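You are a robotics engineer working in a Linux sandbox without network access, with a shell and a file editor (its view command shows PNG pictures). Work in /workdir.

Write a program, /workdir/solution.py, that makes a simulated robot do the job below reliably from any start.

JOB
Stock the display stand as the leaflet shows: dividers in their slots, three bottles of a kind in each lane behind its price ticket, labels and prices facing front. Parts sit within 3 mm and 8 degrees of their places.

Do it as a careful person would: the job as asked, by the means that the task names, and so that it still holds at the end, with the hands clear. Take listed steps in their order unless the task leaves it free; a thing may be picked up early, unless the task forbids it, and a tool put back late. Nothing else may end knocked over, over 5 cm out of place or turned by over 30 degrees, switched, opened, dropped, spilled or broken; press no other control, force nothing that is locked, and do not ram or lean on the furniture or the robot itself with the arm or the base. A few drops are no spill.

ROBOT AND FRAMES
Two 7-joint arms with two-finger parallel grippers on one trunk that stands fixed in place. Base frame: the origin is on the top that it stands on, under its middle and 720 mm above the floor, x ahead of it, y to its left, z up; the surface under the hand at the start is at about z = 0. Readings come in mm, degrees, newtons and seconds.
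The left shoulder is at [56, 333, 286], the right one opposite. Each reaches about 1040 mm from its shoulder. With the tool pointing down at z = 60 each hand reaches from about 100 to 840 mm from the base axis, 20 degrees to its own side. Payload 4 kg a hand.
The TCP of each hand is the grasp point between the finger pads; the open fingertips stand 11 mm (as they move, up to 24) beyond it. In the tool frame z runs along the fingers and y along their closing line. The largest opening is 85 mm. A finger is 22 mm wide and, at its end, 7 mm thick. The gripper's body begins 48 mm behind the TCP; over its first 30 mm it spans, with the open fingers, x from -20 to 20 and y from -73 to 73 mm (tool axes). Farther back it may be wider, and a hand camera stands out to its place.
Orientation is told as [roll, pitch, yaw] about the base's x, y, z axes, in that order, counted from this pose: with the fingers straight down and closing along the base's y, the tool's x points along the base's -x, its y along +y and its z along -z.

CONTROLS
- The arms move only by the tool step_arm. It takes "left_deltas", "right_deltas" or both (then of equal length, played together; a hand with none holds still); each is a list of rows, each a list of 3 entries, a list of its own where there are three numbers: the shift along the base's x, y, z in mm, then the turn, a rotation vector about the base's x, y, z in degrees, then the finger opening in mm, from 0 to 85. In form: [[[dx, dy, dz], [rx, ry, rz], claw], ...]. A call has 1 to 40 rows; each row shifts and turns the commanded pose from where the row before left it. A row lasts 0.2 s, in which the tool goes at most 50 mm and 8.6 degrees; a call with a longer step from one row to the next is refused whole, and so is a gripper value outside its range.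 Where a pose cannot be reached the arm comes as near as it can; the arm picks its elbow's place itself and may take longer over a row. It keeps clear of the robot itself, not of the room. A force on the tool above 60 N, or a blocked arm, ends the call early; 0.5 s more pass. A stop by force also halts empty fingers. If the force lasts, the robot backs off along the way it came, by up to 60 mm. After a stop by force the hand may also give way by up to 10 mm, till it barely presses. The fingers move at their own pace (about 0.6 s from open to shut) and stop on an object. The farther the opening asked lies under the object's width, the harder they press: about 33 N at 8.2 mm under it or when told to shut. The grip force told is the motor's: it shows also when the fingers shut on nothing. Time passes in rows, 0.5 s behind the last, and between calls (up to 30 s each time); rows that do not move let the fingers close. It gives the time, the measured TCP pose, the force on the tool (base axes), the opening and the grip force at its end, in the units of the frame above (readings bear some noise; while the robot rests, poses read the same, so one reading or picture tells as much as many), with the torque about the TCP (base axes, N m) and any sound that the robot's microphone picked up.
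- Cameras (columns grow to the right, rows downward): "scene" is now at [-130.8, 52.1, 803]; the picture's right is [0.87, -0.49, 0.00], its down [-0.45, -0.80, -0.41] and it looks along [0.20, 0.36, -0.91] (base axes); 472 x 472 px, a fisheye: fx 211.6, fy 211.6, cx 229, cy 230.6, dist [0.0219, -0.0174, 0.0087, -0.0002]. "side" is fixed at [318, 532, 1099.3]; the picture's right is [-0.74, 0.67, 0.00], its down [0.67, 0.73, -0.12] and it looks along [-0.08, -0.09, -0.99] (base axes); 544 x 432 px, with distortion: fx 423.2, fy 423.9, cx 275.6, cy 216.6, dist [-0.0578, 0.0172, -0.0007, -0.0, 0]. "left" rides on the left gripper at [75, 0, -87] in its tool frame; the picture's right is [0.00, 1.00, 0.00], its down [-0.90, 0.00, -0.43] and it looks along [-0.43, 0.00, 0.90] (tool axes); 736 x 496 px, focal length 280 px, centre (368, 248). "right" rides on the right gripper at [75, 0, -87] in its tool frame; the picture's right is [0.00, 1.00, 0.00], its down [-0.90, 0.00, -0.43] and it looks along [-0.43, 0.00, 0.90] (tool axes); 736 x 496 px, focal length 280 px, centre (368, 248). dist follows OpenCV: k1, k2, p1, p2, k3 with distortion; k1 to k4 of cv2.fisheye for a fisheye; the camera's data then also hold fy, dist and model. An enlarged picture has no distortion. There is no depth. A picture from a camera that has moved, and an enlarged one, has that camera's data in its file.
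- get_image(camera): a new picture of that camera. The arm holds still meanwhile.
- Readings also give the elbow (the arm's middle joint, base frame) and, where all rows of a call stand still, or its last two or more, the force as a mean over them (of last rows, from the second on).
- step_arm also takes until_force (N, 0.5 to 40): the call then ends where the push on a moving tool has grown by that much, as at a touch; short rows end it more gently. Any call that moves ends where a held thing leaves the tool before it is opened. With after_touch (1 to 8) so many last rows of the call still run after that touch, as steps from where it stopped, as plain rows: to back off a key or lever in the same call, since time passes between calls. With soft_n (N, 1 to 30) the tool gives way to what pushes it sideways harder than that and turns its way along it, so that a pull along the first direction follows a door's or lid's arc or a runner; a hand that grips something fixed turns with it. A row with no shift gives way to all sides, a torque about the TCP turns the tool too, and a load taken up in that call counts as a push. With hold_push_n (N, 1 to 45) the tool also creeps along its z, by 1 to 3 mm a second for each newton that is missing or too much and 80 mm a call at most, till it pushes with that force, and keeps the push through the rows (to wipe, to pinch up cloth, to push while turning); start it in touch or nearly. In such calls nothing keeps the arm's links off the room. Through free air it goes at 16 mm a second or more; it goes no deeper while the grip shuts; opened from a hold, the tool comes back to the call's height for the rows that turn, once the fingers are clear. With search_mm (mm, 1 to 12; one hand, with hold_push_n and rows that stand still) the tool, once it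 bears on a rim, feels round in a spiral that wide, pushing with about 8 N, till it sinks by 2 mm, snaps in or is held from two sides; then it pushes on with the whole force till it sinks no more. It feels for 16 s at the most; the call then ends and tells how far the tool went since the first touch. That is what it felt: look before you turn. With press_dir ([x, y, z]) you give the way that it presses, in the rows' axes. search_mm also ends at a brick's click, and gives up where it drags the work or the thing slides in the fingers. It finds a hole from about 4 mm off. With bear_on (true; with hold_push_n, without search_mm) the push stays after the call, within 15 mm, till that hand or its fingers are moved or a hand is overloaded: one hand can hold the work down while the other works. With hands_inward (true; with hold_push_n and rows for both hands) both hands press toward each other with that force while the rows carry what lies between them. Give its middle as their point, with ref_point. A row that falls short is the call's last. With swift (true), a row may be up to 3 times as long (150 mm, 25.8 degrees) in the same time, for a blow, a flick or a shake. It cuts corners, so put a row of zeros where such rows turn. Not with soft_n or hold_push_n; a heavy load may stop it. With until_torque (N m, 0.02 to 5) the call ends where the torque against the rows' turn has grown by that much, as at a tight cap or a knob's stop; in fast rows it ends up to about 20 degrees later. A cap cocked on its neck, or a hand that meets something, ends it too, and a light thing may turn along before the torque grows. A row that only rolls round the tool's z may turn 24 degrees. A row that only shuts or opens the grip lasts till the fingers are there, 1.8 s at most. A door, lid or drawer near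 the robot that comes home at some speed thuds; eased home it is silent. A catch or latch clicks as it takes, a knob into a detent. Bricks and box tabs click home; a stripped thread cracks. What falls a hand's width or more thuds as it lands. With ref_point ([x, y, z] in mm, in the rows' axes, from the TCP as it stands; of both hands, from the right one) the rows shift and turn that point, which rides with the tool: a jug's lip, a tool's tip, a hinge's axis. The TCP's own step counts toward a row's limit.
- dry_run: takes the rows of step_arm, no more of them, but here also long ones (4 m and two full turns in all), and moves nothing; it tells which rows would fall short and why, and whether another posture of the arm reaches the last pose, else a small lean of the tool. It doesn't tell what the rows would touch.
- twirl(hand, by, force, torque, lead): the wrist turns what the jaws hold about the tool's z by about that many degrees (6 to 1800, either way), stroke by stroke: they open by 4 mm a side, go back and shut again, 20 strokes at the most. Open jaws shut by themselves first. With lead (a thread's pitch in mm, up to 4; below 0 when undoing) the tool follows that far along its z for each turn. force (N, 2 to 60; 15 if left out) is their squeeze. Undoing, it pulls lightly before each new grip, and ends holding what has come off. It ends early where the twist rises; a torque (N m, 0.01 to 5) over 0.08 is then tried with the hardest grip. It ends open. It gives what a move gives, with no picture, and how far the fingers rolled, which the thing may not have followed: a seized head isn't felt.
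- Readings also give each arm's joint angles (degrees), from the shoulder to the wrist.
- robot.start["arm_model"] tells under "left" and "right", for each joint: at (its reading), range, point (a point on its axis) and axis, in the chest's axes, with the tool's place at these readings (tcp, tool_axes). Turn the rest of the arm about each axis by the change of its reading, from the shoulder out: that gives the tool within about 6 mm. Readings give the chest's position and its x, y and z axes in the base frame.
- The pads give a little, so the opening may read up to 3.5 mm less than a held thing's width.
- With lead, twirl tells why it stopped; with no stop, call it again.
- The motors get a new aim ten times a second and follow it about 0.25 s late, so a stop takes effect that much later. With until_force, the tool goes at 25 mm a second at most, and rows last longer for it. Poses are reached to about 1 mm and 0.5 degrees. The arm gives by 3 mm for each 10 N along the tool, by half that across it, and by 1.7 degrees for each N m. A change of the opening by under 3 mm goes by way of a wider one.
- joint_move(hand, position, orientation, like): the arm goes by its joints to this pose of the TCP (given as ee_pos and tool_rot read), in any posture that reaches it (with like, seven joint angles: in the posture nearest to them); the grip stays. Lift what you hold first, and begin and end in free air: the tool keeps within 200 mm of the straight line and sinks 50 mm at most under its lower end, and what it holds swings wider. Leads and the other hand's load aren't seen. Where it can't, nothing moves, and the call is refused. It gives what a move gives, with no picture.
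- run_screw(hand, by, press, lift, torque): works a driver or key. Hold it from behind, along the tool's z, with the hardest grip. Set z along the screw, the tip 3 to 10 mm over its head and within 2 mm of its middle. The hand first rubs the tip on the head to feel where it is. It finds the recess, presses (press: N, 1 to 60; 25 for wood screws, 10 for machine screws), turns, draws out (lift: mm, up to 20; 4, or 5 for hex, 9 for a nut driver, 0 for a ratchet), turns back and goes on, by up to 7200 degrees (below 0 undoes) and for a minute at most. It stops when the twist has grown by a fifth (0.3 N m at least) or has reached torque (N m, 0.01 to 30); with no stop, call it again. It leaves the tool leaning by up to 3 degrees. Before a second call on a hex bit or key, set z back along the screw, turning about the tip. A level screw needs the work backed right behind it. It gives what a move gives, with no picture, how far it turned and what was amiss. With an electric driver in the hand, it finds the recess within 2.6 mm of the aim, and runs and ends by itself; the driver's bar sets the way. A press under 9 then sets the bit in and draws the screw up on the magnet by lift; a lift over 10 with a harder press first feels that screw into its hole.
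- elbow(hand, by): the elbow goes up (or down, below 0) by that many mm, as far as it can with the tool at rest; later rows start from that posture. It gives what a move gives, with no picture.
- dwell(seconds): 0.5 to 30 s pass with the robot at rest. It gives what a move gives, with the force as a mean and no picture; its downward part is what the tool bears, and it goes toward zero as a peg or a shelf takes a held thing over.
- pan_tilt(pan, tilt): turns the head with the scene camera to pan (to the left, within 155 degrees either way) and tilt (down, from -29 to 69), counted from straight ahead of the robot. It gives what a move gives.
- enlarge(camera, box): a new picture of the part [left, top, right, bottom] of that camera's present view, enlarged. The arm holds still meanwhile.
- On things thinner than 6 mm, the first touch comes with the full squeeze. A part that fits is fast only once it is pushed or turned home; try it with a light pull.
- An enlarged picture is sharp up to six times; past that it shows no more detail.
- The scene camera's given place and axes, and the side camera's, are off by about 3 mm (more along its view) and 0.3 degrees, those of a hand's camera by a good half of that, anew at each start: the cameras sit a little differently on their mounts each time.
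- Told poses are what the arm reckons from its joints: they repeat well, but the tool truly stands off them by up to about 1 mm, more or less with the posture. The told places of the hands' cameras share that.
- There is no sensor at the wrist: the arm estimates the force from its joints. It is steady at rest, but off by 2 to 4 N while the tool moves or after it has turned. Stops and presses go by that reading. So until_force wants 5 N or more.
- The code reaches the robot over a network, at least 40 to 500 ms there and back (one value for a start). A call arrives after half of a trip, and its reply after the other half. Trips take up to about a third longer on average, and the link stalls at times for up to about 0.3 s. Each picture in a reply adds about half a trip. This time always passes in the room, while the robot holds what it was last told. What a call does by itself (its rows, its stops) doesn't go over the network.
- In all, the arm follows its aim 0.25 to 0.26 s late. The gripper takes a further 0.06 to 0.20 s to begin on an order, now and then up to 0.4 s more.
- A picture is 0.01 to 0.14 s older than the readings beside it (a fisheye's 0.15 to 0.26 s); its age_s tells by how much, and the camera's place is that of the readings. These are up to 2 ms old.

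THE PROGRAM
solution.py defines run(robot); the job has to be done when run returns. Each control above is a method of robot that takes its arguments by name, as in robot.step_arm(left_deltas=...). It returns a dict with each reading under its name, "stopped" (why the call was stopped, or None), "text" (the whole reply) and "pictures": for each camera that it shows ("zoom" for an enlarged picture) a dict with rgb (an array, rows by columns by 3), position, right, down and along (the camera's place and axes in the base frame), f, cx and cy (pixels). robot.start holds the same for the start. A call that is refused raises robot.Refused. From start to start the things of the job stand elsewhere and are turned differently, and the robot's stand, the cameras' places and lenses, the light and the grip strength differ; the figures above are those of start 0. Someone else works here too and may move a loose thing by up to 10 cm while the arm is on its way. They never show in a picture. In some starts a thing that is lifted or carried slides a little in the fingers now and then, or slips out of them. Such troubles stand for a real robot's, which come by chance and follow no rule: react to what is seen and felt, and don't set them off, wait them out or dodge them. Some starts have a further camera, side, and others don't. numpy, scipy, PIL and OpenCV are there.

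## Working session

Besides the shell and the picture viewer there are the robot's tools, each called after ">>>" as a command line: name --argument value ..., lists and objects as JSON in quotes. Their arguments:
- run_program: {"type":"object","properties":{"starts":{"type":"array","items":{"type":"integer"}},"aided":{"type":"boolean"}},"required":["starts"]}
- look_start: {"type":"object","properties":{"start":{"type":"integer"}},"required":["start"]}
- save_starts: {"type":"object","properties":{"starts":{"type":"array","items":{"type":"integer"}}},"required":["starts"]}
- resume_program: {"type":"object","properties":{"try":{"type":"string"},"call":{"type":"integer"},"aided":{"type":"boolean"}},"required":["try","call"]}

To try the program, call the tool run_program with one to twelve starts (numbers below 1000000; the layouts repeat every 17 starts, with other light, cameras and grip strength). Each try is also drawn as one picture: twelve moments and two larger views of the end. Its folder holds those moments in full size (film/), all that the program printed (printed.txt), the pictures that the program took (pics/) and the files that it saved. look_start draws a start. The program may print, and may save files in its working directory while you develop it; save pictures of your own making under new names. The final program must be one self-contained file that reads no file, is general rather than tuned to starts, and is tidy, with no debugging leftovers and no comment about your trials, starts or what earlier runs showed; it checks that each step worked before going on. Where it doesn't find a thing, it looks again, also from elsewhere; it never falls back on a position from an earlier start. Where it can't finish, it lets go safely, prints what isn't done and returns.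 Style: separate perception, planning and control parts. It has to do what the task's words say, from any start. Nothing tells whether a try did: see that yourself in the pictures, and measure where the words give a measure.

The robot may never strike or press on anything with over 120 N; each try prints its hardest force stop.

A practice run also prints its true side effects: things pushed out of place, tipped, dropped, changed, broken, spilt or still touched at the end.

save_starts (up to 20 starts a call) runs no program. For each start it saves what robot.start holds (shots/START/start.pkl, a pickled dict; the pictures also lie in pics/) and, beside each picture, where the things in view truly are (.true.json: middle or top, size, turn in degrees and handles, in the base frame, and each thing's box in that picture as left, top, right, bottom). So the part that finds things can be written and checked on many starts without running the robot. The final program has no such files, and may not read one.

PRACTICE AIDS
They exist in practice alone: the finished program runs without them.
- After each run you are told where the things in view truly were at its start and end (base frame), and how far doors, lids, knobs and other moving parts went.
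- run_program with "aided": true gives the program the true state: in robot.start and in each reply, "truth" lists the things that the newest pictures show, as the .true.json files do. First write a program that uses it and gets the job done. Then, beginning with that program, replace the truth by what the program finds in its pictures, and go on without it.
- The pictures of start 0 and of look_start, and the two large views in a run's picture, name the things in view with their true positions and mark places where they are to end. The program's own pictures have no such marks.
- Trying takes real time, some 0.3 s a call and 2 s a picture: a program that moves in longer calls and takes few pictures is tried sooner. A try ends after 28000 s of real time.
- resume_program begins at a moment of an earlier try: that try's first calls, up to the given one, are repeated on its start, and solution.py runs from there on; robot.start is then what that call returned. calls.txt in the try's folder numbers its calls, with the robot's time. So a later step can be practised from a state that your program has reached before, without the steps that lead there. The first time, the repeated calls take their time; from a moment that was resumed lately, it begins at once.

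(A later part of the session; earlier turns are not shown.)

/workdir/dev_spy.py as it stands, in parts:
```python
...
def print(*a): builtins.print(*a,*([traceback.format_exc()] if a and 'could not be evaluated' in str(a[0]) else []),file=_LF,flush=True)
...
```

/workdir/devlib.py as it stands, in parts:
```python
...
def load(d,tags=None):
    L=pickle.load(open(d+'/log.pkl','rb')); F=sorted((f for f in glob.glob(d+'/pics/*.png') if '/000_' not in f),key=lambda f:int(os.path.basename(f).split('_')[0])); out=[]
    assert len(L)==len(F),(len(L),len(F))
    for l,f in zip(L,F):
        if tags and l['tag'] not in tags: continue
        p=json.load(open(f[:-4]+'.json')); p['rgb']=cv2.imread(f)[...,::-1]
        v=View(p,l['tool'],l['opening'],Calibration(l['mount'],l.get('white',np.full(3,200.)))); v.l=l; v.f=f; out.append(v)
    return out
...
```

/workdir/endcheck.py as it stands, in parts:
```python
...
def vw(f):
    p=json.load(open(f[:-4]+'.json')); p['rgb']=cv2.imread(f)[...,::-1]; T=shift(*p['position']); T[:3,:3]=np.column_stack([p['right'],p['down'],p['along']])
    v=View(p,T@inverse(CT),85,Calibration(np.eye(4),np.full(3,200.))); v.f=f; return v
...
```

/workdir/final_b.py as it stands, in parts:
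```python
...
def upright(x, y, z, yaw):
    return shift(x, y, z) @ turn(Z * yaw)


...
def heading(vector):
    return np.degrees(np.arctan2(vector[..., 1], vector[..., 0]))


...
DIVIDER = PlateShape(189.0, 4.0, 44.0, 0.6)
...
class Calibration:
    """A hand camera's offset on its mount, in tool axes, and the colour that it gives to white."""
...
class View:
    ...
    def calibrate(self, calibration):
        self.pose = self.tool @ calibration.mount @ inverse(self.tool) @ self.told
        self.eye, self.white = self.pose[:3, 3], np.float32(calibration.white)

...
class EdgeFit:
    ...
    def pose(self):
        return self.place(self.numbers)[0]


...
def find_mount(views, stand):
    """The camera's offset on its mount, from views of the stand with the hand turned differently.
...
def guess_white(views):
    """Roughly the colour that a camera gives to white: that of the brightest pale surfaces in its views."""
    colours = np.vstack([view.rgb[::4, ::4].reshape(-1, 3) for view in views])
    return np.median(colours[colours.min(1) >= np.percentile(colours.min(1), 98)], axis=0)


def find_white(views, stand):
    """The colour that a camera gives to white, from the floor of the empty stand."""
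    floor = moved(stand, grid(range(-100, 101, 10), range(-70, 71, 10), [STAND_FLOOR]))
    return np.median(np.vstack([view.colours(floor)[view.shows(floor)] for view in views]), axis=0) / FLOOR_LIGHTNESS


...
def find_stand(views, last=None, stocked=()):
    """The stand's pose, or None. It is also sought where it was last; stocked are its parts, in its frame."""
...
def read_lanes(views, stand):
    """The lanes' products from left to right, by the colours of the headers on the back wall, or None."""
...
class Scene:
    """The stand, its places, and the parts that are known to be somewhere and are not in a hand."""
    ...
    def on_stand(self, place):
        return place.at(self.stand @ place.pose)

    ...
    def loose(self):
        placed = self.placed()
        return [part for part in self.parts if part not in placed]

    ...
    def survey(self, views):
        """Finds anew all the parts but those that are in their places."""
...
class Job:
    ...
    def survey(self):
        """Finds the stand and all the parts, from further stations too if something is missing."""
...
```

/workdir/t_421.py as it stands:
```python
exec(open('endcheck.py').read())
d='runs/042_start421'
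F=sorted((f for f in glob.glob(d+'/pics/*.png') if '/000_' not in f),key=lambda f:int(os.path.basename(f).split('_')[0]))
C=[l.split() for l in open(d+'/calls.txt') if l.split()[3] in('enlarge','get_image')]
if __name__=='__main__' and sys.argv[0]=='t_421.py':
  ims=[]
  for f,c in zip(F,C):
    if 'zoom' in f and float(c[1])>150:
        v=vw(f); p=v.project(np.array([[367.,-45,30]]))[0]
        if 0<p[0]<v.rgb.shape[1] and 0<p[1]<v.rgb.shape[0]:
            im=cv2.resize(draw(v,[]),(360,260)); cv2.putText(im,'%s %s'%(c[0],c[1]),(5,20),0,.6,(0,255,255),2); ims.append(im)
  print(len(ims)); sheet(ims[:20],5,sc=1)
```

View /workdir/v/a.png

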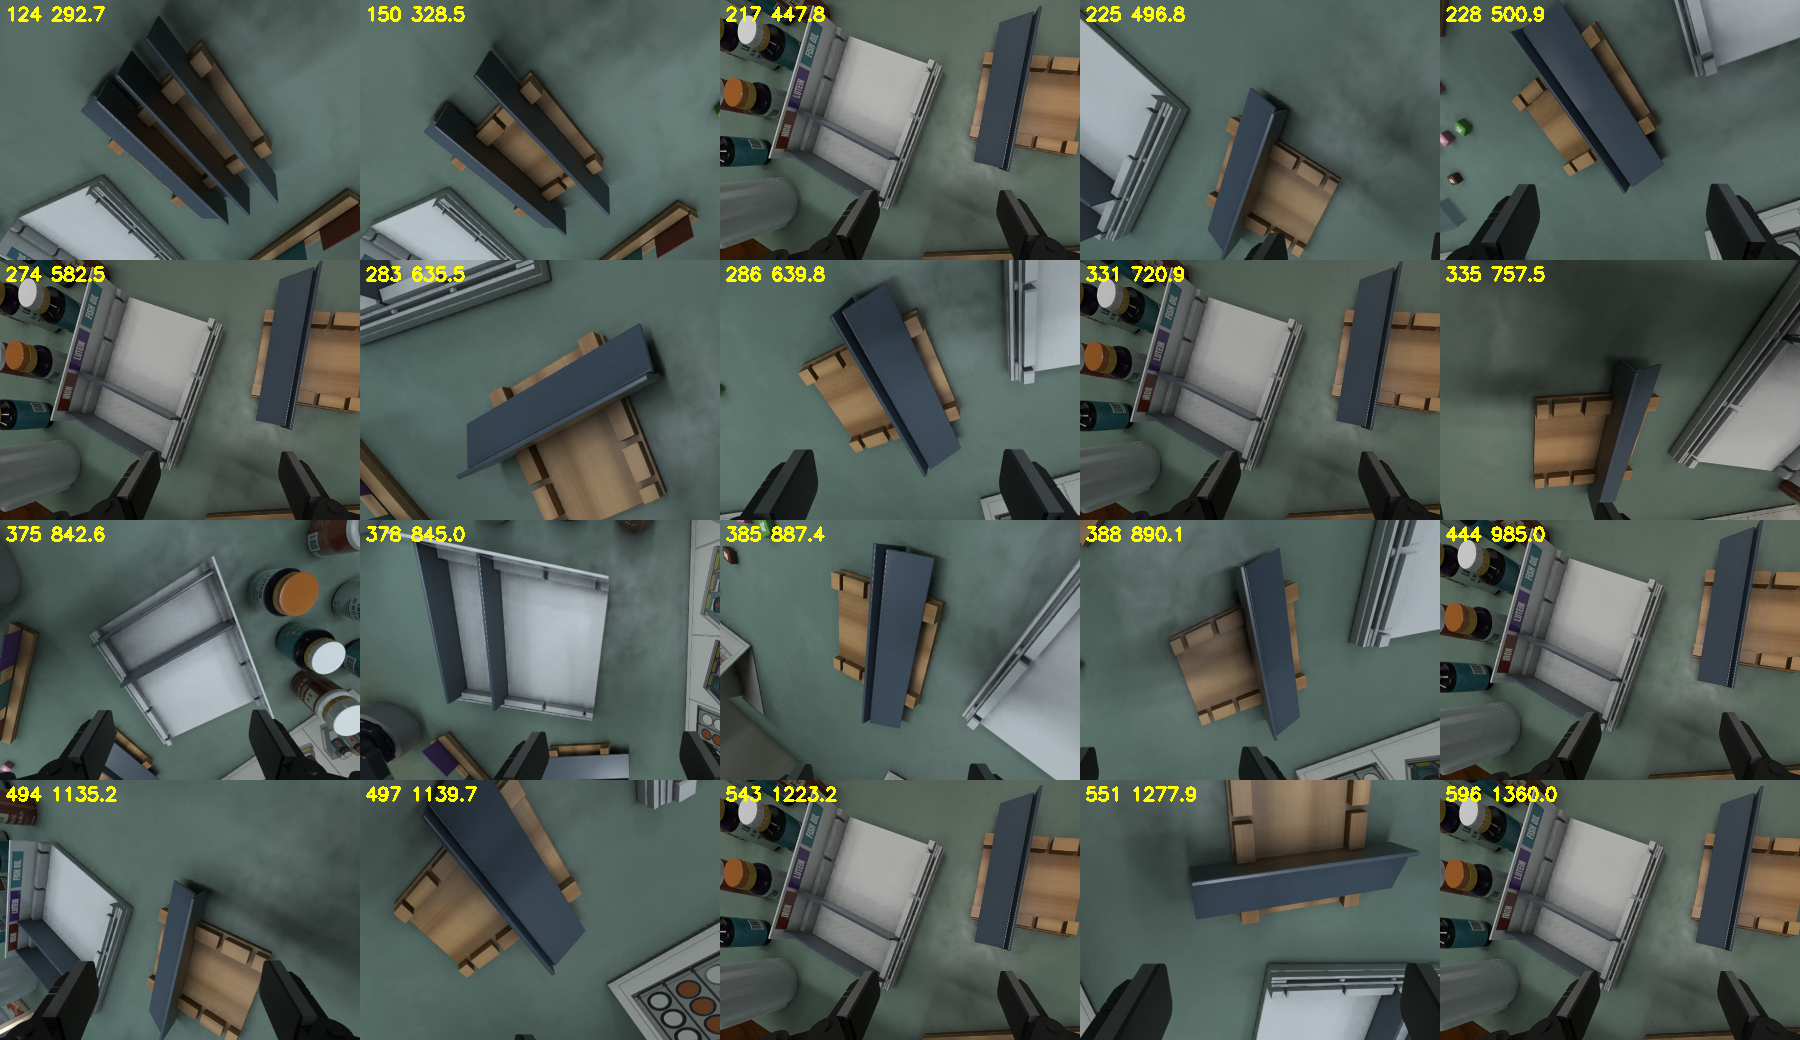

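```bash
cd /workdir && cat src/32_grasps.py src/34_planner.py
```

```text
CAMERA_AND_WRIST = [block((55, 100), (-22, 22), (-125, -75)), block((35, 80), (-48, 48), (-180, -110)),
                    block((-54, -30), (-17, 17), (-123, -83)), cylinder(45, -350, -92, 8)]


def hand_solids(opening):
    return gripper_solids(opening) + CAMERA_AND_WRIST


@functools.lru_cache(None)
def hand_points(opening):
    """Points all over the gripper, its camera and the wrist, in the tool frame."""
    return np.vstack([solid.edge_points(10)[0] for solid in gripper_solids(opening)]
                     + [solid.edge_points(25)[0] for solid in CAMERA_AND_WRIST]
                     + [solid.corners for solid in hand_solids(opening)])


def clearance(poses, points, solids, enough=20.0):
    """For each pose of the tool, the room that its points keep from the solids."""
    points = moved_by_each(np.asarray(poses), points)
    room, low, high = np.full(points.shape[:2], enough), points.min((0, 1)) - enough, points.max((0, 1)) + enough
    for solid in solids:
        first, last = solid.corners.min(0), solid.corners.max(0)
        if (first < high).all() and (last > low).all():
            near = ((points > first - enough) & (points < last + enough)).all(-1)
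            room[near] = np.minimum(room[near], solid.distance(points[near]))
    return room.min(1)


def roomiest(poses, points, solids, enough=20.0):
    """The index of the first of some tool poses that has enough room, or else of the one with the most."""
    return clearance(poses, points, solids, enough).argmax()


@dataclass(eq=False)
class Grasp:
    """The tool's pose in a part's frame, the part's width there, and the opening to come and go with.

    With a final grasp the part can be set into the stand. Over the length "wedge" the fingertips
    may brush what stands beside the part.
    """
    pose: np.ndarray
    width: float
    opening: float
    cost: float
    final: bool = False
    wedge: float = 0.0

    @property
    def fingers(self):
        return self.width, self.opening, self.wedge

    @property
    def points(self):
        return closing_points(*self.fingers)


@functools.lru_cache(None)
def closing_points(width, opening, wedge):
    """The open hand and the shut fingers, whose very tips may touch what a part lies on."""
    shut = hand_points(width)
    return np.vstack([hand_points(opening), shut[shut[:, 2] > -20] - 3 * Z]) - wedge * Z


def pinch(point, yaw, lean, depth, width):
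    """The tool leaning about its closing line, its pads on a point and reaching depth below it."""
    beyond = (depth - 11 * abs(np.sin(np.radians(lean)))) / np.cos(np.radians(lean))
    return upright(*point, yaw) @ turn(Y * lean) @ TOOL_DOWN @ shift(z=beyond - fingertip(width))


def cap_grasps(bottle):
    width, cap = round(2 * bottle.cap_radius), Z * (bottle.height - 9)
    return [Grasp(pinch(cap, yaw, lean, 10 + abs(lean) / 15, width), width, width + 8, abs(lean), True)
            for yaw in range(0, 360, 15) for lean in range(-60, 61, 15)]


def side_grasps(bottle):
    """A lying bottle held across its body or cap: fully, by the fingertips, or, in a lane, by its upper side."""
    rings = [(bottle.radius, height) for height in (20, 40, bottle.label[1] - 6)]
    rings.append((bottle.cap_radius, bottle.height - 9))
    grasps = []
    for (radius, height), yaw, half in itertools.product(rings, range(0, 360, 15), (0, 180)):
        width, chord = round(2 * radius), round(2 * np.sqrt(radius**2 - 12**2))
        ways = [(lean, depth, width, width + spare, cost + abs(lean), 0)
                for depth, spare, cost in ((8, 8, 110), (1, 4, 170)) for lean in (-20, 0, 20)]
        ways.append((0, -12, chord - 2, min(chord + 4, 47.5), 250, 9))
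        for lean, depth, width, opening, cost, wedge in ways:
            pose = upright(0, 0, height, yaw) @ turn(Y * (90 + lean)) @ pinch(0 * Z, half, 0, depth, width)
            grasps.append(Grasp(pose, width, opening, cost + abs(height - 50) / 5, wedge=wedge))
    return grasps


def face_grasps(plate):
    """A plate pinched between its faces: over its top edge, or else over one of the others."""
    offsets, depth, most = ((0, -12, 12, -30, 30, -55, 55), 13, 40) if plate is DIVIDER else ((0,), 9, 60)
    grasps = []
    for x, yaw, lean in itertools.product(offsets, (0, 180), range(-most, most + 1, 10)):
        pose = pinch((x, 0, plate.height - depth), yaw, lean, depth + abs(lean) / 15, plate.thickness)
        corner = moved(inverse(pose), (np.sign(pose[0, 0]) * plate.length / 2, 0, plate.height)) - CAMERA
        end_in_sight = -0.55 < corner[0] / corner[2] < 0.2
        grasps.append(Grasp(pose, plate.thickness, 14, abs(lean) + abs(x) / 2 + 30 * (not end_in_sight), True))
    for roll, yaw, lean in itertools.product((-90, 90, 180), (0, 180), (-30, 0, 30)):
        edge = (plate.height if roll == 180 else plate.length) / 2
        pose = shift(z=plate.height / 2) @ turn(Y * roll) @ pinch(Z * (edge - 8), yaw, lean, 8, plate.thickness)
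        grasps.append(Grasp(pose, plate.thickness, 14, 20 + abs(lean) / 2 + edge / 3, False))
    return grasps


def edge_grasps(plate):
    """A plate held between two opposite edges: as it lies flat, or a ticket as it stands.

    Upright fingers may ride over a flat plate, so they lean and take it with their corners.
    """
    ways = ([(x, 0, plate.height) for x in (0, -25, 25, -60, 60)] if plate is DIVIDER
            else [(0, 0, plate.height), (0, 90, plate.length)])
    middle, depth = shift(z=plate.height / 2), plate.thickness / 2 + 2
    grasps = [Grasp(middle @ turn(X * side) @ pinch(X * x, yaw + half, lean, depth, width),
                    width, width + 10, 30 + 2 * abs(lean) + abs(x) / 2, wedge=2.2)
              for x, yaw, width in ways for side in (-90, 90) for half in (0, 180) for lean in (-20, -10, 10, 20)]
    if plate is TICKET:
        grasps += [Grasp(pinch(Z * (plate.height - 12), yaw, lean, 12, plate.length), plate.length, plate.length + 12,
                         10 + abs(lean) / 3, False) for yaw in (-90, 90) for lean in range(-60, 61, 15)]
    return grasps


def presses(plate):
    """Tool poses with the shut fingertips on a fallen plate, on its highest edge if it slopes, and their costs."""
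    shape, up, shares = plate.shape, np.sign(plate.pose[2, 1]), np.array([0, -0.25, 0.25, -0.5, 0.5])
    offsets = grid(shares * shape.length, [0], shares * shape.height)
    points = moved(plate.pose, offsets + (0, up * shape.thickness / 2, shape.height / 2))
    highest = np.flatnonzero(points[:, 2] > points[:, 2].max() - 2.5)
    ways = list(itertools.product(highest, range(0, 360, 30), (0, -25, 25)))
    tools = [pinch(points[index], heading(plate.pose[:3, 0]) + yaw, lean, 0, 0) for index, yaw, lean in ways]
    return np.array(tools), np.array([np.linalg.norm(offsets[index]) / 3 + abs(lean) for index, _, lean in ways])


@functools.lru_cache(None)
def grasps_of(shape):
    kinds = (cap_grasps, side_grasps) if isinstance(shape, BottleShape) else (face_grasps, edge_grasps)
    return [grasp for kind in kinds for grasp in kind(shape)]


@functools.lru_cache(None)
def handover_costs(plate):
    """What it costs to pass a plate from each grasp (rows) to each grasp of the other hand (columns)."""
    grasps = grasps_of(plate)
    takers = np.array([grasp.pose for grasp in grasps if grasp.width == plate.thickness])
    costs = np.full((len(grasps), len(grasps)), np.inf)
    for row, giver in zip(costs, grasps):
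        angles = angle_between(giver.pose[:3, 2], takers[:, :3, 2])
        apart = np.flatnonzero((angles > 55) & (angles < 125))
        if len(apart):
            solids = hand_solids(giver.width) + gripper_solids(giver.opening)
            room = clearance(inverse(giver.pose) @ takers[apart], hand_points(24), solids)
            row[apart] = np.where(room > 3, 150 + 4 * (20 - room) + abs(angles[apart] - 95), np.inf)
    return costs + [grasp.cost for grasp in grasps]


class Load:
    """A part in a hand: its pose in the tool frame, as gripped and as last seen, and where it could be put back."""

    def __init__(self, part, grasp, pose, origin=None):
        self.part, self.grasp, self.origin = part, grasp, origin
        self.gripped = self.pose = pose

    @property
    def points(self):
        return np.vstack([hand_points(self.grasp.width), moved(self.pose, self.part.shape.skin)])


ABOVE_BOTTLES = 138.0
HOVER = 45.0

# How to take a part. The pose is the one it is to have in the stand's frame, or None if it needs regrasping first.
Choice = collections.namedtuple("Choice", "arm part grasp pose")
# How to draw a fallen plate into the open: the tool's pose on it, the level way to go, and the plate's pose after it.
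Drag = collections.namedtuple("Drag", "arm tool way pose")


def towards(azimuth, tilt):
    """The direction that is tilted from straight up toward an azimuth."""
    return (turn(Z * azimuth) @ turn(Y * tilt))[:3, 2]


def slant_costs(tools):
    """The cost of tool poses for slanting so much that the wrist comes low."""
    slant = angle_between(tools[:, :3, 2], -Z)
    return np.where(slant < 68, 2 * np.maximum(slant - 50, 0), np.inf)


class Planner:
    """Chooses arms, grasps, views and routes, and learns to shun poses that have failed."""

    def __init__(self, arms):
        self.arms, self.scene, self.failures = arms, None, []
        self.body = [MAST] + [cylinder(50, 0, 700).at(shift(*arm.reach.shoulder[:2])) for arm in arms]
        self.random = np.random.default_rng(0)

    def other(self, arm):
        return self.arms[arm is self.arms[0]]

    def things(self, arm, without=None):
        """What may be in an arm's way or sight: the known things, and the other hand if that offers a part."""
        other = self.other(arm)
        offering = [solid.at(other.pose) for solid in hand_solids(other.opening)] if other.load else []
        return offering + (self.scene.solids(without) if self.scene else [])

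    def shun(self, arm, tool):
        self.failures.append((arm, tool))

    def _strain(self, arm, tools):
        """The cost of tool poses for joints near their ends and for earlier failures; endless out of reach."""
        margin = arm.reach.margin(tools)
        costs = np.where(margin > -4, np.maximum(20 - margin, 0) + 8 * np.maximum(3 - margin, 0), np.inf)
        for failed in (tool for who, tool in self.failures if who is arm):
            unlikeness = np.linalg.norm((tools - failed)[:, :3] * [1.6, 1.6, 1.6, 0.02], axis=(1, 2))
            costs += 100 * np.maximum(1 - unlikeness, 0)
        return costs

    def _crowding(self, tools, points, solids, wanted):
        """The cost of tool poses for having less room than wanted; endless where the hand would touch."""
        clutter, lowest = self.scene.clutter, (points @ tools[:, 2, :3].T).min(0) + tools[:, 2, 3]
        room = np.minimum(clearance(tools, points, solids + self.body + ([clutter.wall] if clutter else []), wanted),
                          lowest + 6)
        unknown = clutter.room(moved_by_each(tools, points[::5])).min(1) if clutter else 20
        costs = 25 * (1 - room / wanted) + 2 * np.clip(20 - unknown, 0, 40)
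        return np.where(np.minimum(room, lowest) > 1.2, costs, np.inf)

    def route(self, arm, goal, load, start=None):
        """Three legs, up, across and down: as low as clears everything, and round the robot's body."""
        start, last_joint = (arm.pose, arm.last_joint) if start is None else (start, None)
        points = load.points if load else hand_points(WIDE_OPEN)
        things = self.things(arm, load.part if load else None) + [TABLE]
        lowest = max(min(start[2, 3], goal[2, 3]), 0 if load else ABOVE_BOTTLES + fingertip(0))
        options = []
        for height in np.arange(lowest, max(lowest + 150, 340), 12):
            path = arm.reach.swing(raised(start, height), raised(goal, height), last_joint)
            bow = np.sin(np.linspace(0, np.pi, len(path))) ** 0.7
            for _ in range(6):
                room = clearance(path, points[::3], self.body, 45.0)
                if room.min() > min(room[0], room[-1]) - 0.5:
                    break
                path[1:-1, 0, 3] += 25 * bow[1:-1]
            options.append((clearance(path, points, things, 14.0).min(), path))
            if options[-1][0] >= 14:
                break
        path = max(options, key=lambda option: option[0])[1]
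        return list(path[:1]), list(path[1:]), [goal]

    def sight_lines(self, arm, part):
        """The slanting directions from which a part is seen best."""
        lines = np.array([towards(azimuth, 38) for azimuth in range(0, 360, 20)])
        points, things = moved(part.pose, part.shape.core), self.things(arm, part)
        worth = np.array([1 - hidden(things, part.middle + 270 * line, points).mean() for line in lines])
        if not part.is_bottle:
            worth *= np.minimum(abs(lines @ part.pose[:3, 1]), 0.45)
        return lines[worth >= 0.8 * worth.max()]

    def viewpoints(self, arm, points, lines, distance, near):
        """Tool poses, best first, that show the points from one of some directions and are turned like a near one."""
        tilts = grid(range(-40, 41, 20), range(-40, 41, 20), [0])
        turns = [turn(tilt) @ turn(Z * yaw) for yaw in range(0, 360, 20) for tilt in tilts]
        sights = unit(np.array([(-0.15, 0, 1), (-0.45, 0, 1), (-0.8, 0, 1), (-0.2, -0.5, 1), (-0.2, 0.5, 1)]))
        tools, sights = np.repeat(turns @ near, len(sights), axis=0), np.tile(sights, (len(turns), 1))
        tools[:, :3, 3] = points.mean(0) - dot(tools[:, :3, :3], (CAMERA + distance * sights)[:, None])
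        shown = arm.lens.shows(moved_by_each(inverse(tools), points).reshape(-1, 3)).reshape(len(tools), -1)
        costs = (self._strain(arm, tools) + 100 * (1 - shown.mean(1)) + 0.15 * angle_between(tools[:, :3, 2], -Z)
                 + 1.5 * angle_between(-dot(tools[:, :3, :3], sights[:, None])[:, None], lines).min(1)
                 + 0.06 * abs(arm.reach.spin(tools) - arm.reach.spin(near))
                 + np.maximum(ABOVE_BOTTLES + fingertip(0) - tools[:, 2, 3], 0))
        best = np.argsort(costs)[:200]
        costs = costs[best] + self._crowding(tools[best], hand_points(WIDE_OPEN), self.things(arm), 50.0)
        return tools[best[np.argsort(costs)][np.sort(costs) < np.inf]]

    def _handling_costs(self, arm, part, pose):
        """The cost of holding a part at a pose with each grasp, and of lifting it clear from there."""
        grasps = grasps_of(part.shape)
        tools = pose @ np.array([grasp.pose for grasp in grasps])
        lifted = shift(z=ABOVE_BOTTLES if part.is_bottle else 100) @ tools
        costs = np.maximum(self._strain(arm, tools), self._strain(arm, lifted)) + slant_costs(tools)
        for fingers in {grasp.fingers for grasp in grasps}:
            chosen = (costs < np.inf) & [grasp.fingers == fingers for grasp in grasps]
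            if chosen.any():
                costs[chosen] += self._crowding(tools[chosen], closing_points(*fingers), self.scene.solids(part), 8.0)
        return costs

    def placings(self, arm, part, place):
        """For each grasp, the cost of setting a part into a place, and the part's pose there in the stand's frame."""
        grasps = grasps_of(part.shape)
        if not part.is_like(place) or (part.is_bottle and part.tilt > 20) or self.scene.is_blocked(place, part):
            return np.full(len(grasps), np.inf), None
        costs = np.array([self._handling_costs(arm, part, self.scene.stand @ pose) for pose in place.twins])
        return np.where([grasp.final for grasp in grasps], costs.min(0), np.inf), np.array(place.twins)[costs.argmin(0)]

    def _onward_costs(self, part, direct):
        """For each arm and grasp, the cost of bringing a part to its place when it may be regrasped:
        a bottle is stood on the table for that, and a plate goes from hand to hand."""
        if part.is_bottle:
            return {arm: np.minimum(direct[arm], 200) for arm in self.arms}
        costs = direct
        for _ in range(3):
            costs = {arm: np.minimum(direct[arm], (handover_costs(part.shape) + costs[self.other(arm)]).min(1))
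                     for arm in self.arms}
        return costs

    def choose(self, parts, place, active):
        """The best choice for filling a place with one of some parts, or None."""
        options = []
        for part in parts:
            grasps = grasps_of(part.shape)
            taking = {arm: self._handling_costs(arm, part, part.pose) + [grasp.cost for grasp in grasps]
                      + 15 * (arm is not active) for arm in self.arms}
            placing = {arm: self.placings(arm, part, place) for arm in self.arms}
            onward = direct = {arm: placing[arm][0] for arm in self.arms}
            if min((taking[arm] + direct[arm]).min() for arm in self.arms) > 180:
                onward = self._onward_costs(part, direct)
            for arm in self.arms:
                best = np.argmin(taking[arm] + onward[arm])
                pose = placing[arm][1][best] if onward[arm][best] == direct[arm][best] < np.inf else None
                options.append((taking[arm][best] + onward[arm][best], Choice(arm, part, grasps[best], pose)))
        cost, choice = min(options, key=lambda option: option[0], default=(np.inf, None))
        return choice if cost < np.inf else None

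    def handover(self, giver, place):
        """The grasp with which the other hand should take a held plate, and the plate's pose for that, or None."""
        taker, part, grasps = self.other(giver), giver.load.part, grasps_of(giver.load.part.shape)
        onward = self._onward_costs(part, {arm: self.placings(arm, part, place)[0] for arm in self.arms})
        costs = handover_costs(part.shape)[grasps.index(giver.load.grasp)] + onward[taker]
        poses = np.tile(np.eye(4), (30000, 1, 1))
        poses[:, :3, :3] = Rotation.from_quat(self.random.normal(size=(len(poses), 4))).as_matrix()
        poses[:, :3, 3] = self.random.uniform((280, -100, 240), (440, 100, 330), (len(poses), 3))
        for grasp in (grasps[index] for index in np.argsort(costs)[:8] if costs[index] < np.inf):
            strain = 0
            for arm, tools in ((giver, poses @ inverse(giver.load.pose)), (taker, poses @ grasp.pose)):
                strain += self._strain(arm, tools) + self._strain(arm, tools @ shift(z=-2 * HOVER))
                strain += angle_between(tools[:, :3, 2], np.array([0.2, -arm.outward, -1]))
            if strain.min() < 160:
                return grasp, poses[strain.argmin()]
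        return None

    def _free_spots(self, radius):
        """Spots of the table with nothing within a radius, those near the stand first."""
        spots, solids = self.scene.clutter.bare_spots(50), self.scene.solids() + self.body
        spots = spots[np.min([solid.distance(spots + 10 * Z) for solid in solids], axis=0) > radius]
        return spots[np.argsort(np.linalg.norm(spots - self.scene.stand[:3, 3], axis=1))[:900:3]]

    def _taking_cost(self, part, pose):
        useful = [grasp.final or not part.is_bottle for grasp in grasps_of(part.shape)]
        return min(self._handling_costs(arm, part, pose)[useful].min() for arm in self.arms)

    def _slides_freely(self, plate, way):
        """Whether a plate can go a level way without coming nearer to anything that is close to it."""
        path = np.array([shift(*step) for step in np.linspace(0, way, 30)]) @ plate.pose
        skin, core = moved_by_each(path, plate.shape.skin), moved_by_each(path, plate.shape.core)
        rooms = [np.minimum(self.scene.clutter.room(skin).min(1), 15)]
        for solid in self.scene.solids(plate) + self.body:
            if solid.distance(plate.middle) < np.linalg.norm(way) + plate.shape.length:
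                rooms += [np.minimum(solid.distance(skin).min(1), 0), np.minimum(solid.distance(core).min(1), 6)]
        return all(room.min() > room[0] - 0.8 for room in rooms)

    def _ways_out(self, plate):
        """Level ways along which a plate can slide, and how it lies after each."""
        for distance, azimuth in itertools.product((20, 35, 55, 80, 110, 150), range(0, 360, 15)):
            way = distance * towards(heading(self.scene.stand[:3, 0]) + azimuth, 90)
            end = plate.middle + way
            on_table = all(low < value < high for value, (low, high) in zip(end, WORK_AREA))
            if on_table and self._slides_freely(plate, way):
                spot = upright(*end[:2], STAND_FLOOR * self.scene.over_stand(end), heading(plate.pose[:3, 0]))
                yield way, spot @ lying(plate.shape, Y * plate.pose[2, 1])

    def drag(self, plate):
        """How to draw a fallen plate that is hard to take to where it is easier, or None."""
        def cost(way, pose):
            lagging = shift(*-8 * unit(way)) @ pose
            return max(self._taking_cost(plate, pose), self._taking_cost(plate, lagging)) + np.linalg.norm(way) / 10

        if plate.is_bottle or abs(plate.pose[2, 1]) < 0.5 or self._taking_cost(plate, plate.pose) < 55:
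            return None
        (tools, costs), solids = presses(plate), self.scene.solids(plate)
        rated = sorted(((cost(*way_out), *way_out) for way_out in self._ways_out(plate)), key=lambda option: option[0])
        for _, way, pose in (option for option in rated[:8] if option[0] < 50):
            stages = [shift(*share * way) @ tools for share in (0, 0.5, 1)] + [tools @ shift(z=-HOVER)]
            crowding = np.max([self._crowding(stage, hand_points(0), solids, 8.0) for stage in stages], axis=0)
            strains = np.max([[self._strain(arm, stage) for arm in self.arms] for stage in stages], axis=0)
            totals = costs + crowding + strains
            side, index = np.unravel_index(totals.argmin(), totals.shape)
            if totals.min() < 90:
                return Drag(self.arms[side], tools[index], way, pose)
        return None

    def resting_pose(self, arm):
        """A pose for a held part on a bare spot of the table near the stand, upright if the hold allows it, or None."""
        load, shape, yaws = arm.load, arm.load.part.shape, range(0, 360, 30)
        postures = [np.eye(4), lying(shape, -load.pose[2, :3])]
        postures += [] if load.part.is_bottle else [on_edge(shape, roll) for roll in (180, 90, -90)]
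        for posture in postures:
            spots = self._free_spots(np.linalg.norm(moved(posture, shape.corners)[:, :2], axis=1).max() + 35)
            poses = np.reshape([upright(*spot, yaw) for spot in spots for yaw in yaws], (-1, 4, 4)) @ posture
            tools = poses @ inverse(load.pose)
            costs = (self._strain(arm, tools) + self._strain(arm, shift(z=ABOVE_BOTTLES) @ tools) + slant_costs(tools)
                     + 0.1 * np.linalg.norm((poses - self.scene.stand)[:, :3, 3], axis=1))
            for column in self.body:
                costs += np.maximum(270 - np.linalg.norm(poses[:, :2, 3] - column.middle[:2], axis=1), 0)
            for index in (index for index in np.argsort(costs)[:400] if costs[index] < np.inf):
                if (self._crowding(tools[[index]], load.grasp.points, self.scene.solids(), 15.0)[0] < 20
                        and self._taking_cost(load.part, poses[index]) < 18):
                    return poses[index]
        return None
```

```bash
cd /workdir && sed -n 45,200p src/42_hands.py; grep -n "class Part" -A75 src/16_parts.py; grep -n "DIVIDER\b.*=\|HOLDER_FLOOR.*=" src/16_parts.py
```

```text
            raise Setback(f"the {arm.side} arm cannot rise")

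    def _swing_round(self, arm, bearing, spin):
        self.rise(arm)
        arm.reposture(self._station(arm, bearing, spin))

    def park(self, arm):
        if abs(arm.reach.bearing(arm.pose) - 90 * arm.outward) > 5 or arm.pose[2, 3] < self.RING_HEIGHT - 10:
            self._swing_round(arm, 90 * arm.outward, np.clip(arm.last_joint, -90, 90))

    def face(self, arm, tool):
        """Brings an arm into a fresh posture near a pose, if it is far from it or has wound itself up."""
        bearing = arm.outward * np.clip(arm.outward * arm.reach.bearing(tool), -50, 90)
        if abs(bearing - arm.reach.bearing(arm.pose)) > 80 or arm.twist > 55:
            self._swing_round(arm, bearing, arm.reach.spin(tool))

    def call(self, arm, tool):
        """Makes an arm the working one, about to go to a pose."""
        self.park(self.planner.other(arm))
        self.face(arm, tool)
        self.active = arm

    def look_from(self, arm, bearing, radius, spin):
        """A whole view from high up; the bearing counts toward the arm's own side."""
        station = arm.reach.station(bearing * arm.outward, radius, self.RING_HEIGHT, spin)
        self.call(arm, station)
        arm.claw = WIDE_OPEN
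        self.travel(arm, station)
        return arm.look()

    def look_at(self, arm, shape, pose, lines, distance, near):
        """An enlarged view of a thing from one of some directions."""
        arm.claw = WIDE_OPEN
        for _ in range(8):
            for tool in self.planner.viewpoints(arm, moved(pose, shape.extent), lines, distance, near)[:1]:
                if arm.can_follow(*self.planner.route(arm, tool, None)):
                    self.travel(arm, tool)
                    return arm.look(moved(pose, shape.corners))
                self.planner.shun(arm, tool)
        raise Setback(f"the {arm.side} arm finds no place to look from")

    def _call_to_stand(self, arm):
        over = self._station(arm, heading(self.scene.stand[:3, 3] - arm.reach.shoulder), 0)
        self.call(arm, over)
        return over

    def look_at_stand(self, arm, directions):
        """Views of the stand from (azimuth, tilt) directions, where azimuth 0 is its front."""
        stand, over = self.scene.stand, self._call_to_stand(arm)
        return [self.look_at(arm, STAND, stand, [towards(heading(-stand[:3, 1]) + azimuth, tilt)], 310,
                             over @ turn(Z * arm.last_joint)) for azimuth, tilt in directions]

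    def look_at_ticket(self, arm, ticket):
        """A close view of the front of a ticket in the stand."""
        lines = [towards(heading(-ticket.pose[:3, 1]) + azimuth, 45) for azimuth in range(-40, 41, 20)]
        return self.look_at(arm, TICKET, ticket.pose, lines, 260, self._call_to_stand(arm))

    def examine(self, arm, part, near):
        """Measures a part and reads its label, from as many sides as that takes; returns the views."""
        views, lines, others = [], self.planner.sight_lines(arm, part), self.planner.things(arm, part)
        placed = part.clarity > CLEAR and part not in self.scene.loose()
        while len(lines) and len(views) < 3:
            views.append(self.look_at(arm, part.shape, part.pose, lines, 270, near))
            if not measure(part, views, others, 10):
                self.scene.refuted.append(part.at(part.pose))
                raise Setback(f"the {part.name} is not where it was")
            labelled = part.is_bottle and part.tilt < 20
            if labelled and not placed:
                find_front(part, views, others)
            if (part.clarity > CLEAR or not labelled) and (part.stands or len(views) > 1):
                break
            lines = lines[angle_between(lines, views[-1].eye - part.middle) > 35]
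        return views

    def _approach(self, arm, tool):
        """Where a hand begins to move straight in on a grasp; farther out if the other hand offers the part."""
        return tool @ shift(z=-HOVER * (2 if self.planner.other(arm).load else 1))

    def can_take(self, arm, part, grasp, goal):
        """Whether the robot confirms the way to a grasp and, if a goal is given, on to there."""
        tool = part.pose @ grasp.pose
        legs = [*self.planner.route(arm, self._approach(arm, tool), None), [tool]]
        arm.claw = grasp.opening + 6.0
        possible = arm.can_follow(*legs)
        if possible and goal is not None:
            start, tool, load = tool, goal @ grasp.pose, Load(part, grasp, inverse(grasp.pose))
            possible = arm.can_follow(*legs, *self.planner.route(arm, tool, load, start))
        if not possible:
            self.planner.shun(arm, tool)
        return possible

    def take(self, arm, part, grasp, views):
        """Measures a part once more from right above it, and grips it."""
        others = self.planner.things(arm, part)
        room = clearance([part.pose @ grasp.pose], grasp.points, others + self.planner.body)[0]
        arm.claw = float(min(grasp.opening + 2 * np.clip(room - 4, 0, 7), WIDE_OPEN))
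        self.travel(arm, self._approach(arm, part.pose @ grasp.pose))
        if self.planner.other(arm).load:
            arm.creep(part.pose @ grasp.pose @ shift(z=-HOVER))
        if not measure(part, [arm.look()] + ([] if part.is_bottle and part.stands else views), others, 6):
            raise Setback(f"the {part.name} is not where it was")
        tool = part.pose @ grasp.pose
        if part.is_bottle and grasp.wedge:
            tool = self.scene.centred_in_lane(tool)
        arm.move([tool @ shift(z=-30)])
        short = arm.creep(tool)
        if short < 3.5:
            arm.grip(0)
        if short >= 3.5 or not arm.holds(grasp.width):
            self.planner.shun(arm, tool)
            self.let_go(arm, max(arm.opening + 6, grasp.opening))
            raise Setback(f"the {arm.side} hand did not get hold of the {part.name}")
        self.scene.parts.remove(part)
        origin = part.pose if part.stands and part.pose[2, 3] < 20 and not self.scene.over_stand(part.middle) else None
        arm.load = Load(part, grasp, between_pads(inverse(arm.pose) @ tool) @ inverse(grasp.pose), origin)

    def lift(self, arm):
        arm.move([shift(z=25) @ arm.pose], stride=8)

    def _check_load(self, arm):
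        """Brings the held part's pose in the hand up to date; returns a whole view."""
        load, view = arm.load, arm.look()
        if load.grasp.final and load.part.is_bottle:
            bottle = load.part.at(arm.pose @ load.pose)
            load.pose = inverse(arm.pose) @ see_held_bottle(bottle, view, self.scene.solids())
        elif load.grasp.final:
            plate, corners = load.part.at(arm.pose @ load.gripped), load.part.shape.corners
            near_end = moved(plate.pose, corners[corners[:, 0] * load.gripped[0, 0] > 0])
            load.pose = inverse(arm.pose) @ see_held_plate(plate, arm.look(near_end))
        return view

    def let_go(self, arm, opening):
        arm.load = None
        arm.ease_open(opening)
        arm.follow([arm.pose @ shift(z=-HOVER)], stride=12)

    def _release(self, arm, pose):
        load, arm.load = arm.load, None
        part = load.part.at(pose)
        self.scene.parts.append(part)
        if part.is_bottle and part.stands:
            self._true_up(arm, load, part)
        self.let_go(arm, load.grasp.opening)

    def _true_up(self, arm, load, bottle):
        """Opens the hand and looks at the bottle. If that has gone aside, it is gripped again and shifted back."""
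        for limit in (1.5, 1.8, 2.2) if self.scene.over_stand(bottle.middle) else (3.0, 3.0):
            arm.ease_open(load.grasp.opening)
            seen = see_released_bottle(bottle, arm.look(), self.scene.solids(bottle))
            if gap(seen, bottle.pose) < limit:
                break
            arm.grip(0)
            if not arm.holds(load.grasp.width):
                break
            in_hand = between_pads(inverse(arm.pose) @ seen @ inverse(load.pose)) @ load.pose
            self._shuffle(arm, bottle.pose @ inverse(in_hand))
77:class Part:
78-    """A divider, ticket or bottle, or the place of one. clarity tells how well its label or print was read."""
79-    shape: Shape
80-    product: Product
81-    pose: np.ndarray
82-    clarity: float = 0.0
83-
84-    @property
85-    def is_bottle(self):
86-        return isinstance(self.shape, BottleShape)
87-
88-    @property
89-    def name(self):
90-        return f"{self.product.name} {'bottle' if self.is_bottle else 'ticket'}" if self.product else "divider"
91-
92-    @property
93-    def middle(self):
94-        return moved(self.pose, Z * self.shape.height / 2)
95-
96-    @property
97-    def solids(self):
98-        return self.shape.at(self.pose)
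99-
100-    @property
101-    def tilt(self):
102-        return angle_between(self.pose[:3, 2], Z)
103-
104-    @property
105-    def stands(self):
106-        return min(self.tilt, 180 - self.tilt) < 2.5
107-
108-    @property
109-    def is_racked(self):
110-        return self.stands and not self.is_bottle and abs(self.pose[2, 3] - HOLDER_FLOOR) < 3
111-
112-    @property
113-    def twins(self):
114-        """The upright poses in which the part looks the same."""
115-        return [self.pose, self.pose @ turn(Z * 180)] if self.shape is DIVIDER else [self.pose]
116-
117-    def at(self, pose):
118-        return Part(self.shape, self.product, pose, self.clarity)
119-
120-    def flipped(self, axis):
121-        """The part's pose after half a turn about one of its axes through its middle."""
122-        return self.pose @ shift(z=self.shape.height / 2) @ turn(axis * 180) @ shift(z=-self.shape.height / 2)
123-
124-    def is_like(self, other):
125-        return self.shape is other.shape and self.product is other.product
126-
127-    def overlaps(self, other, may_touch=False):
128-        """Whether the part's core reaches into another part or, of two plates, comes close to it."""
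129-        points = moved(inverse(other.pose) @ self.pose, self.shape.core)
130-        distances = np.min([solid.distance(points) for solid in other.shape.solids], axis=0)
131-        if self.is_bottle or other.is_bottle:
132-            return distances.min() < (-4 if may_touch else 0)
133-        return np.mean(distances < 5) > (0.4 if may_touch else 0)
134-
135-    def miss(self, place):
136-        """How many mm and degrees the part is off a place."""
137-        angle = min(np.linalg.norm(turn_between(self.pose, pose)) for pose in place.twins)
138-        return np.linalg.norm(self.middle - place.middle), angle
139-
140-
141-def lying(shape, up=Y):
142-    """The pose of a part that lies on the table over the origin, with the side toward one of its directions up."""
143-    if isinstance(shape, BottleShape):
144-        return shift(z=shape.radius) @ turn(X * 90) @ upright(0, 0, -shape.height / 2, 90 - heading(up))
145-    return shift(z=shape.thickness / 2) @ turn(X * np.copysign(90, up[1])) @ shift(z=-shape.height / 2)
146-
147-
148-def on_edge(plate, roll):
149-    """The pose of a plate that stands on the table over the origin, rolled in its plane by right angles."""
150-    return shift(z=(plate.length if roll % 180 else plate.height) / 2) @ turn(Y * roll) @ shift(z=-plate.height / 2)
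151-
152-
8:HOLDER_FLOOR = 8.0
26:DIVIDER = PlateShape(189.0, 4.0, 44.0, 0.6)
```

```bash
cd /workdir && cat > t_421b.py <<'E'
exec(open('t_421.py').read())
print(' '.join('%s%s'%(c[0],os.path.basename(f).split('_')[1][0]) for f,c in zip(F,C)))
E
python3 t_421b.py
```

```text
1l 2r 6l 8l 10l 12l 14l 16l 18l 20l 23r 25r 27r 29r 31r 33r 35r 37r 41z 44z 47z 53z 56z 59z 67z 70r 84r 86r 88r 90r 93r 95r 97r 99r 102l 104l 106l 108l 111l 113l 115l 117l 124z 127r 134r 135z 138r 139z 150z 153r 160r 161z 164r 165z 175r 177r 179r 181r 184r 186r 188r 190r 193l 195l 197l 199l 201l 204l 206l 208l 211z 214z 217z 225z 228z 232r 234r 236r 238r 241r 243r 245r 247r 250l 252l 254l 256l 258l 261l 263l 265l 268z 271z 274z 283z 286z 290r 292r 294r 296r 298r 300r 302r 304r 307l 309l 311l 313l 315l 318l 320l 322l 325z 328z 331z 335z 339l 341l 343l 345l 348l 350l 352l 354l 357r 359r 361r 363r 366r 368r 370r 372r 375z 378z 381z 385z 388z 392r 403r 405r 407r 409r 411r 413r 415r 417r 420l 422l 424l 426l 428l 431l 433l 435l 438z 441z 444z 448l 450l 452l 454l 456l 458l 460l 462l 465r 467r 469r 471r 473r 475r 477r 479r 483z 486z 489z 494z 497z 501r 503r 505r 507r 510r 512r 514r 516r 519l 521l 523l 525l 528l 530l 532l 534l 537z 540z 543z 551z 554r 556r 559r 561r 563r 565r 567r 569r 572l 574l 576l 578l 580l 583l 585l 587l 590z 593z 596z 604z 607z 612r 623r 625r 627r 629r 631r 633r 635r 637r 640l 642l 644l 646l 648l 651l 653l 655l 658z 661z 664z 668z 671l 673l 675l 677l 679l 681l 683l 685l 688r 690r 692r 694r 696r 698r 700r 702r 706z 709z 712z 714r 716r 718r 720r 722r 724r 727l 729l 731l 733l 735l 737l 741z 744z 747z 751l 753l 755l 757l 760l 762l 764l 766l 769r 771r 773r 775r 778r 780r 782r 784r 787z 790z 793z 797r 799r 801r 803r 806r 808r 810r 812r 815l 817l 819l 821l 824l 826l 828l 830l 833z 836z 839z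 847z
```

```bash
cd /workdir && cat > t_421c.py <<'E'
exec(open('t_421.py').read())
PIC={int(c[0]):f for f,c in zip(F,C)}
def rng(a,b): return [vw(PIC[k]) for k in sorted(PIC) if a<=k<=b]
S0=upright(276,167,0,-5)
if os.path.exists('cal421.pkl'): CAL={k:Calibration(*v) for k,v in pickle.load(open('cal421.pkl','rb')).items()}
else:
    CAL={}
    for s,(a,b) in(('right',(41,47)),('left',(53,59))):
        V=rng(a,b); c=Calibration(np.eye(4),guess_white(V))
        for v in V: v.calibrate(c)
        m,dis=find_mount(V,S0); CAL[s]=Calibration(m,find_white(V,S0)); print(s,dis,m[:3,3],CAL[s].white)
    pickle.dump({k:(c.mount,c.white) for k,c in CAL.items()},open('cal421.pkl','wb'))
def get(a,b,side=None):
    V=rng(a,b)
    for v in V:
        side='left' if 'left' in v.f else 'right' if 'right' in v.f else side
        v.calibrate(CAL[side])
    return V
def show(p): return '%s mid %s tilt %.0f head %.0f slope %.0f'%(p.name,p.middle,p.tilt,heading(p.pose[:3,0]),np.degrees(np.arcsin(p.pose[2,0])))
SURVEYS=[(175,217),(232,274),(290,331),(339,378),(403,444),(448,489)]
def fresh():
    V=get(6,37); S=find_stand(V); sc=Scene(S,read_lanes(V,S)); sc.survey(V); return sc
if sys.argv[0]=='t_421c.py':
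    sc=fresh()
    sc.survey(get(84,117)); print('after slip'); [print('  ',show(p)) for p in sc.loose() if p.shape is DIVIDER]
    sc.parts+=[sc.on_stand(p) for p in sc.places[:2]]
    for a,b in SURVEYS[:4]:
        t=time.time(); sc.survey(get(a,b)); print(a,time.time()-t); [print('  ',show(p)) for p in sc.loose() if p.shape is DIVIDER]
E
timeout 550 python3 t_421c.py
```

```text
right 0.4365473126268249 [-0.37 -0.46 -2.69] [194.9  207.32 214.04]
left 0.25802001208148084 [2.36 0.36 3.14] [177.38 177.67 175.33]
after slip
   divider mid [ 376.9  -130.27   30.14] tilt 0 head 8 slope -0
   divider mid [372.35 -94.49  30.17] tilt 0 head 8 slope -0
   divider mid [368.05 -63.67  29.76] tilt 0 head 8 slope -0
   divider mid [367.81 -39.78  28.73] tilt 65 head -172 slope 0
175 31.999146223068237
   divider mid [366.38 -64.07  30.61] tilt 0 head -172 slope -0
   divider mid [367.97 -38.62  32.93] tilt 57 head -172 slope -1
232 32.83434844017029
   divider mid [366.76 -60.87  30.03] tilt 0 head -172 slope -0
   divider mid [366.25 -41.97  23.74] tilt 84 head 8 slope 0
290 29.863983869552612
   divider mid [366.71 -61.    29.9 ] tilt 0 head -172 slope -0
   divider mid [366.08 -42.01  24.94] tilt 85 head 8 slope 0
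339 28.597930669784546
   divider mid [368.23 -63.61  30.05] tilt 0 head 8 slope -0
   divider mid [367.76 -38.86  31.84] tilt 58 head 8 slope 0
```

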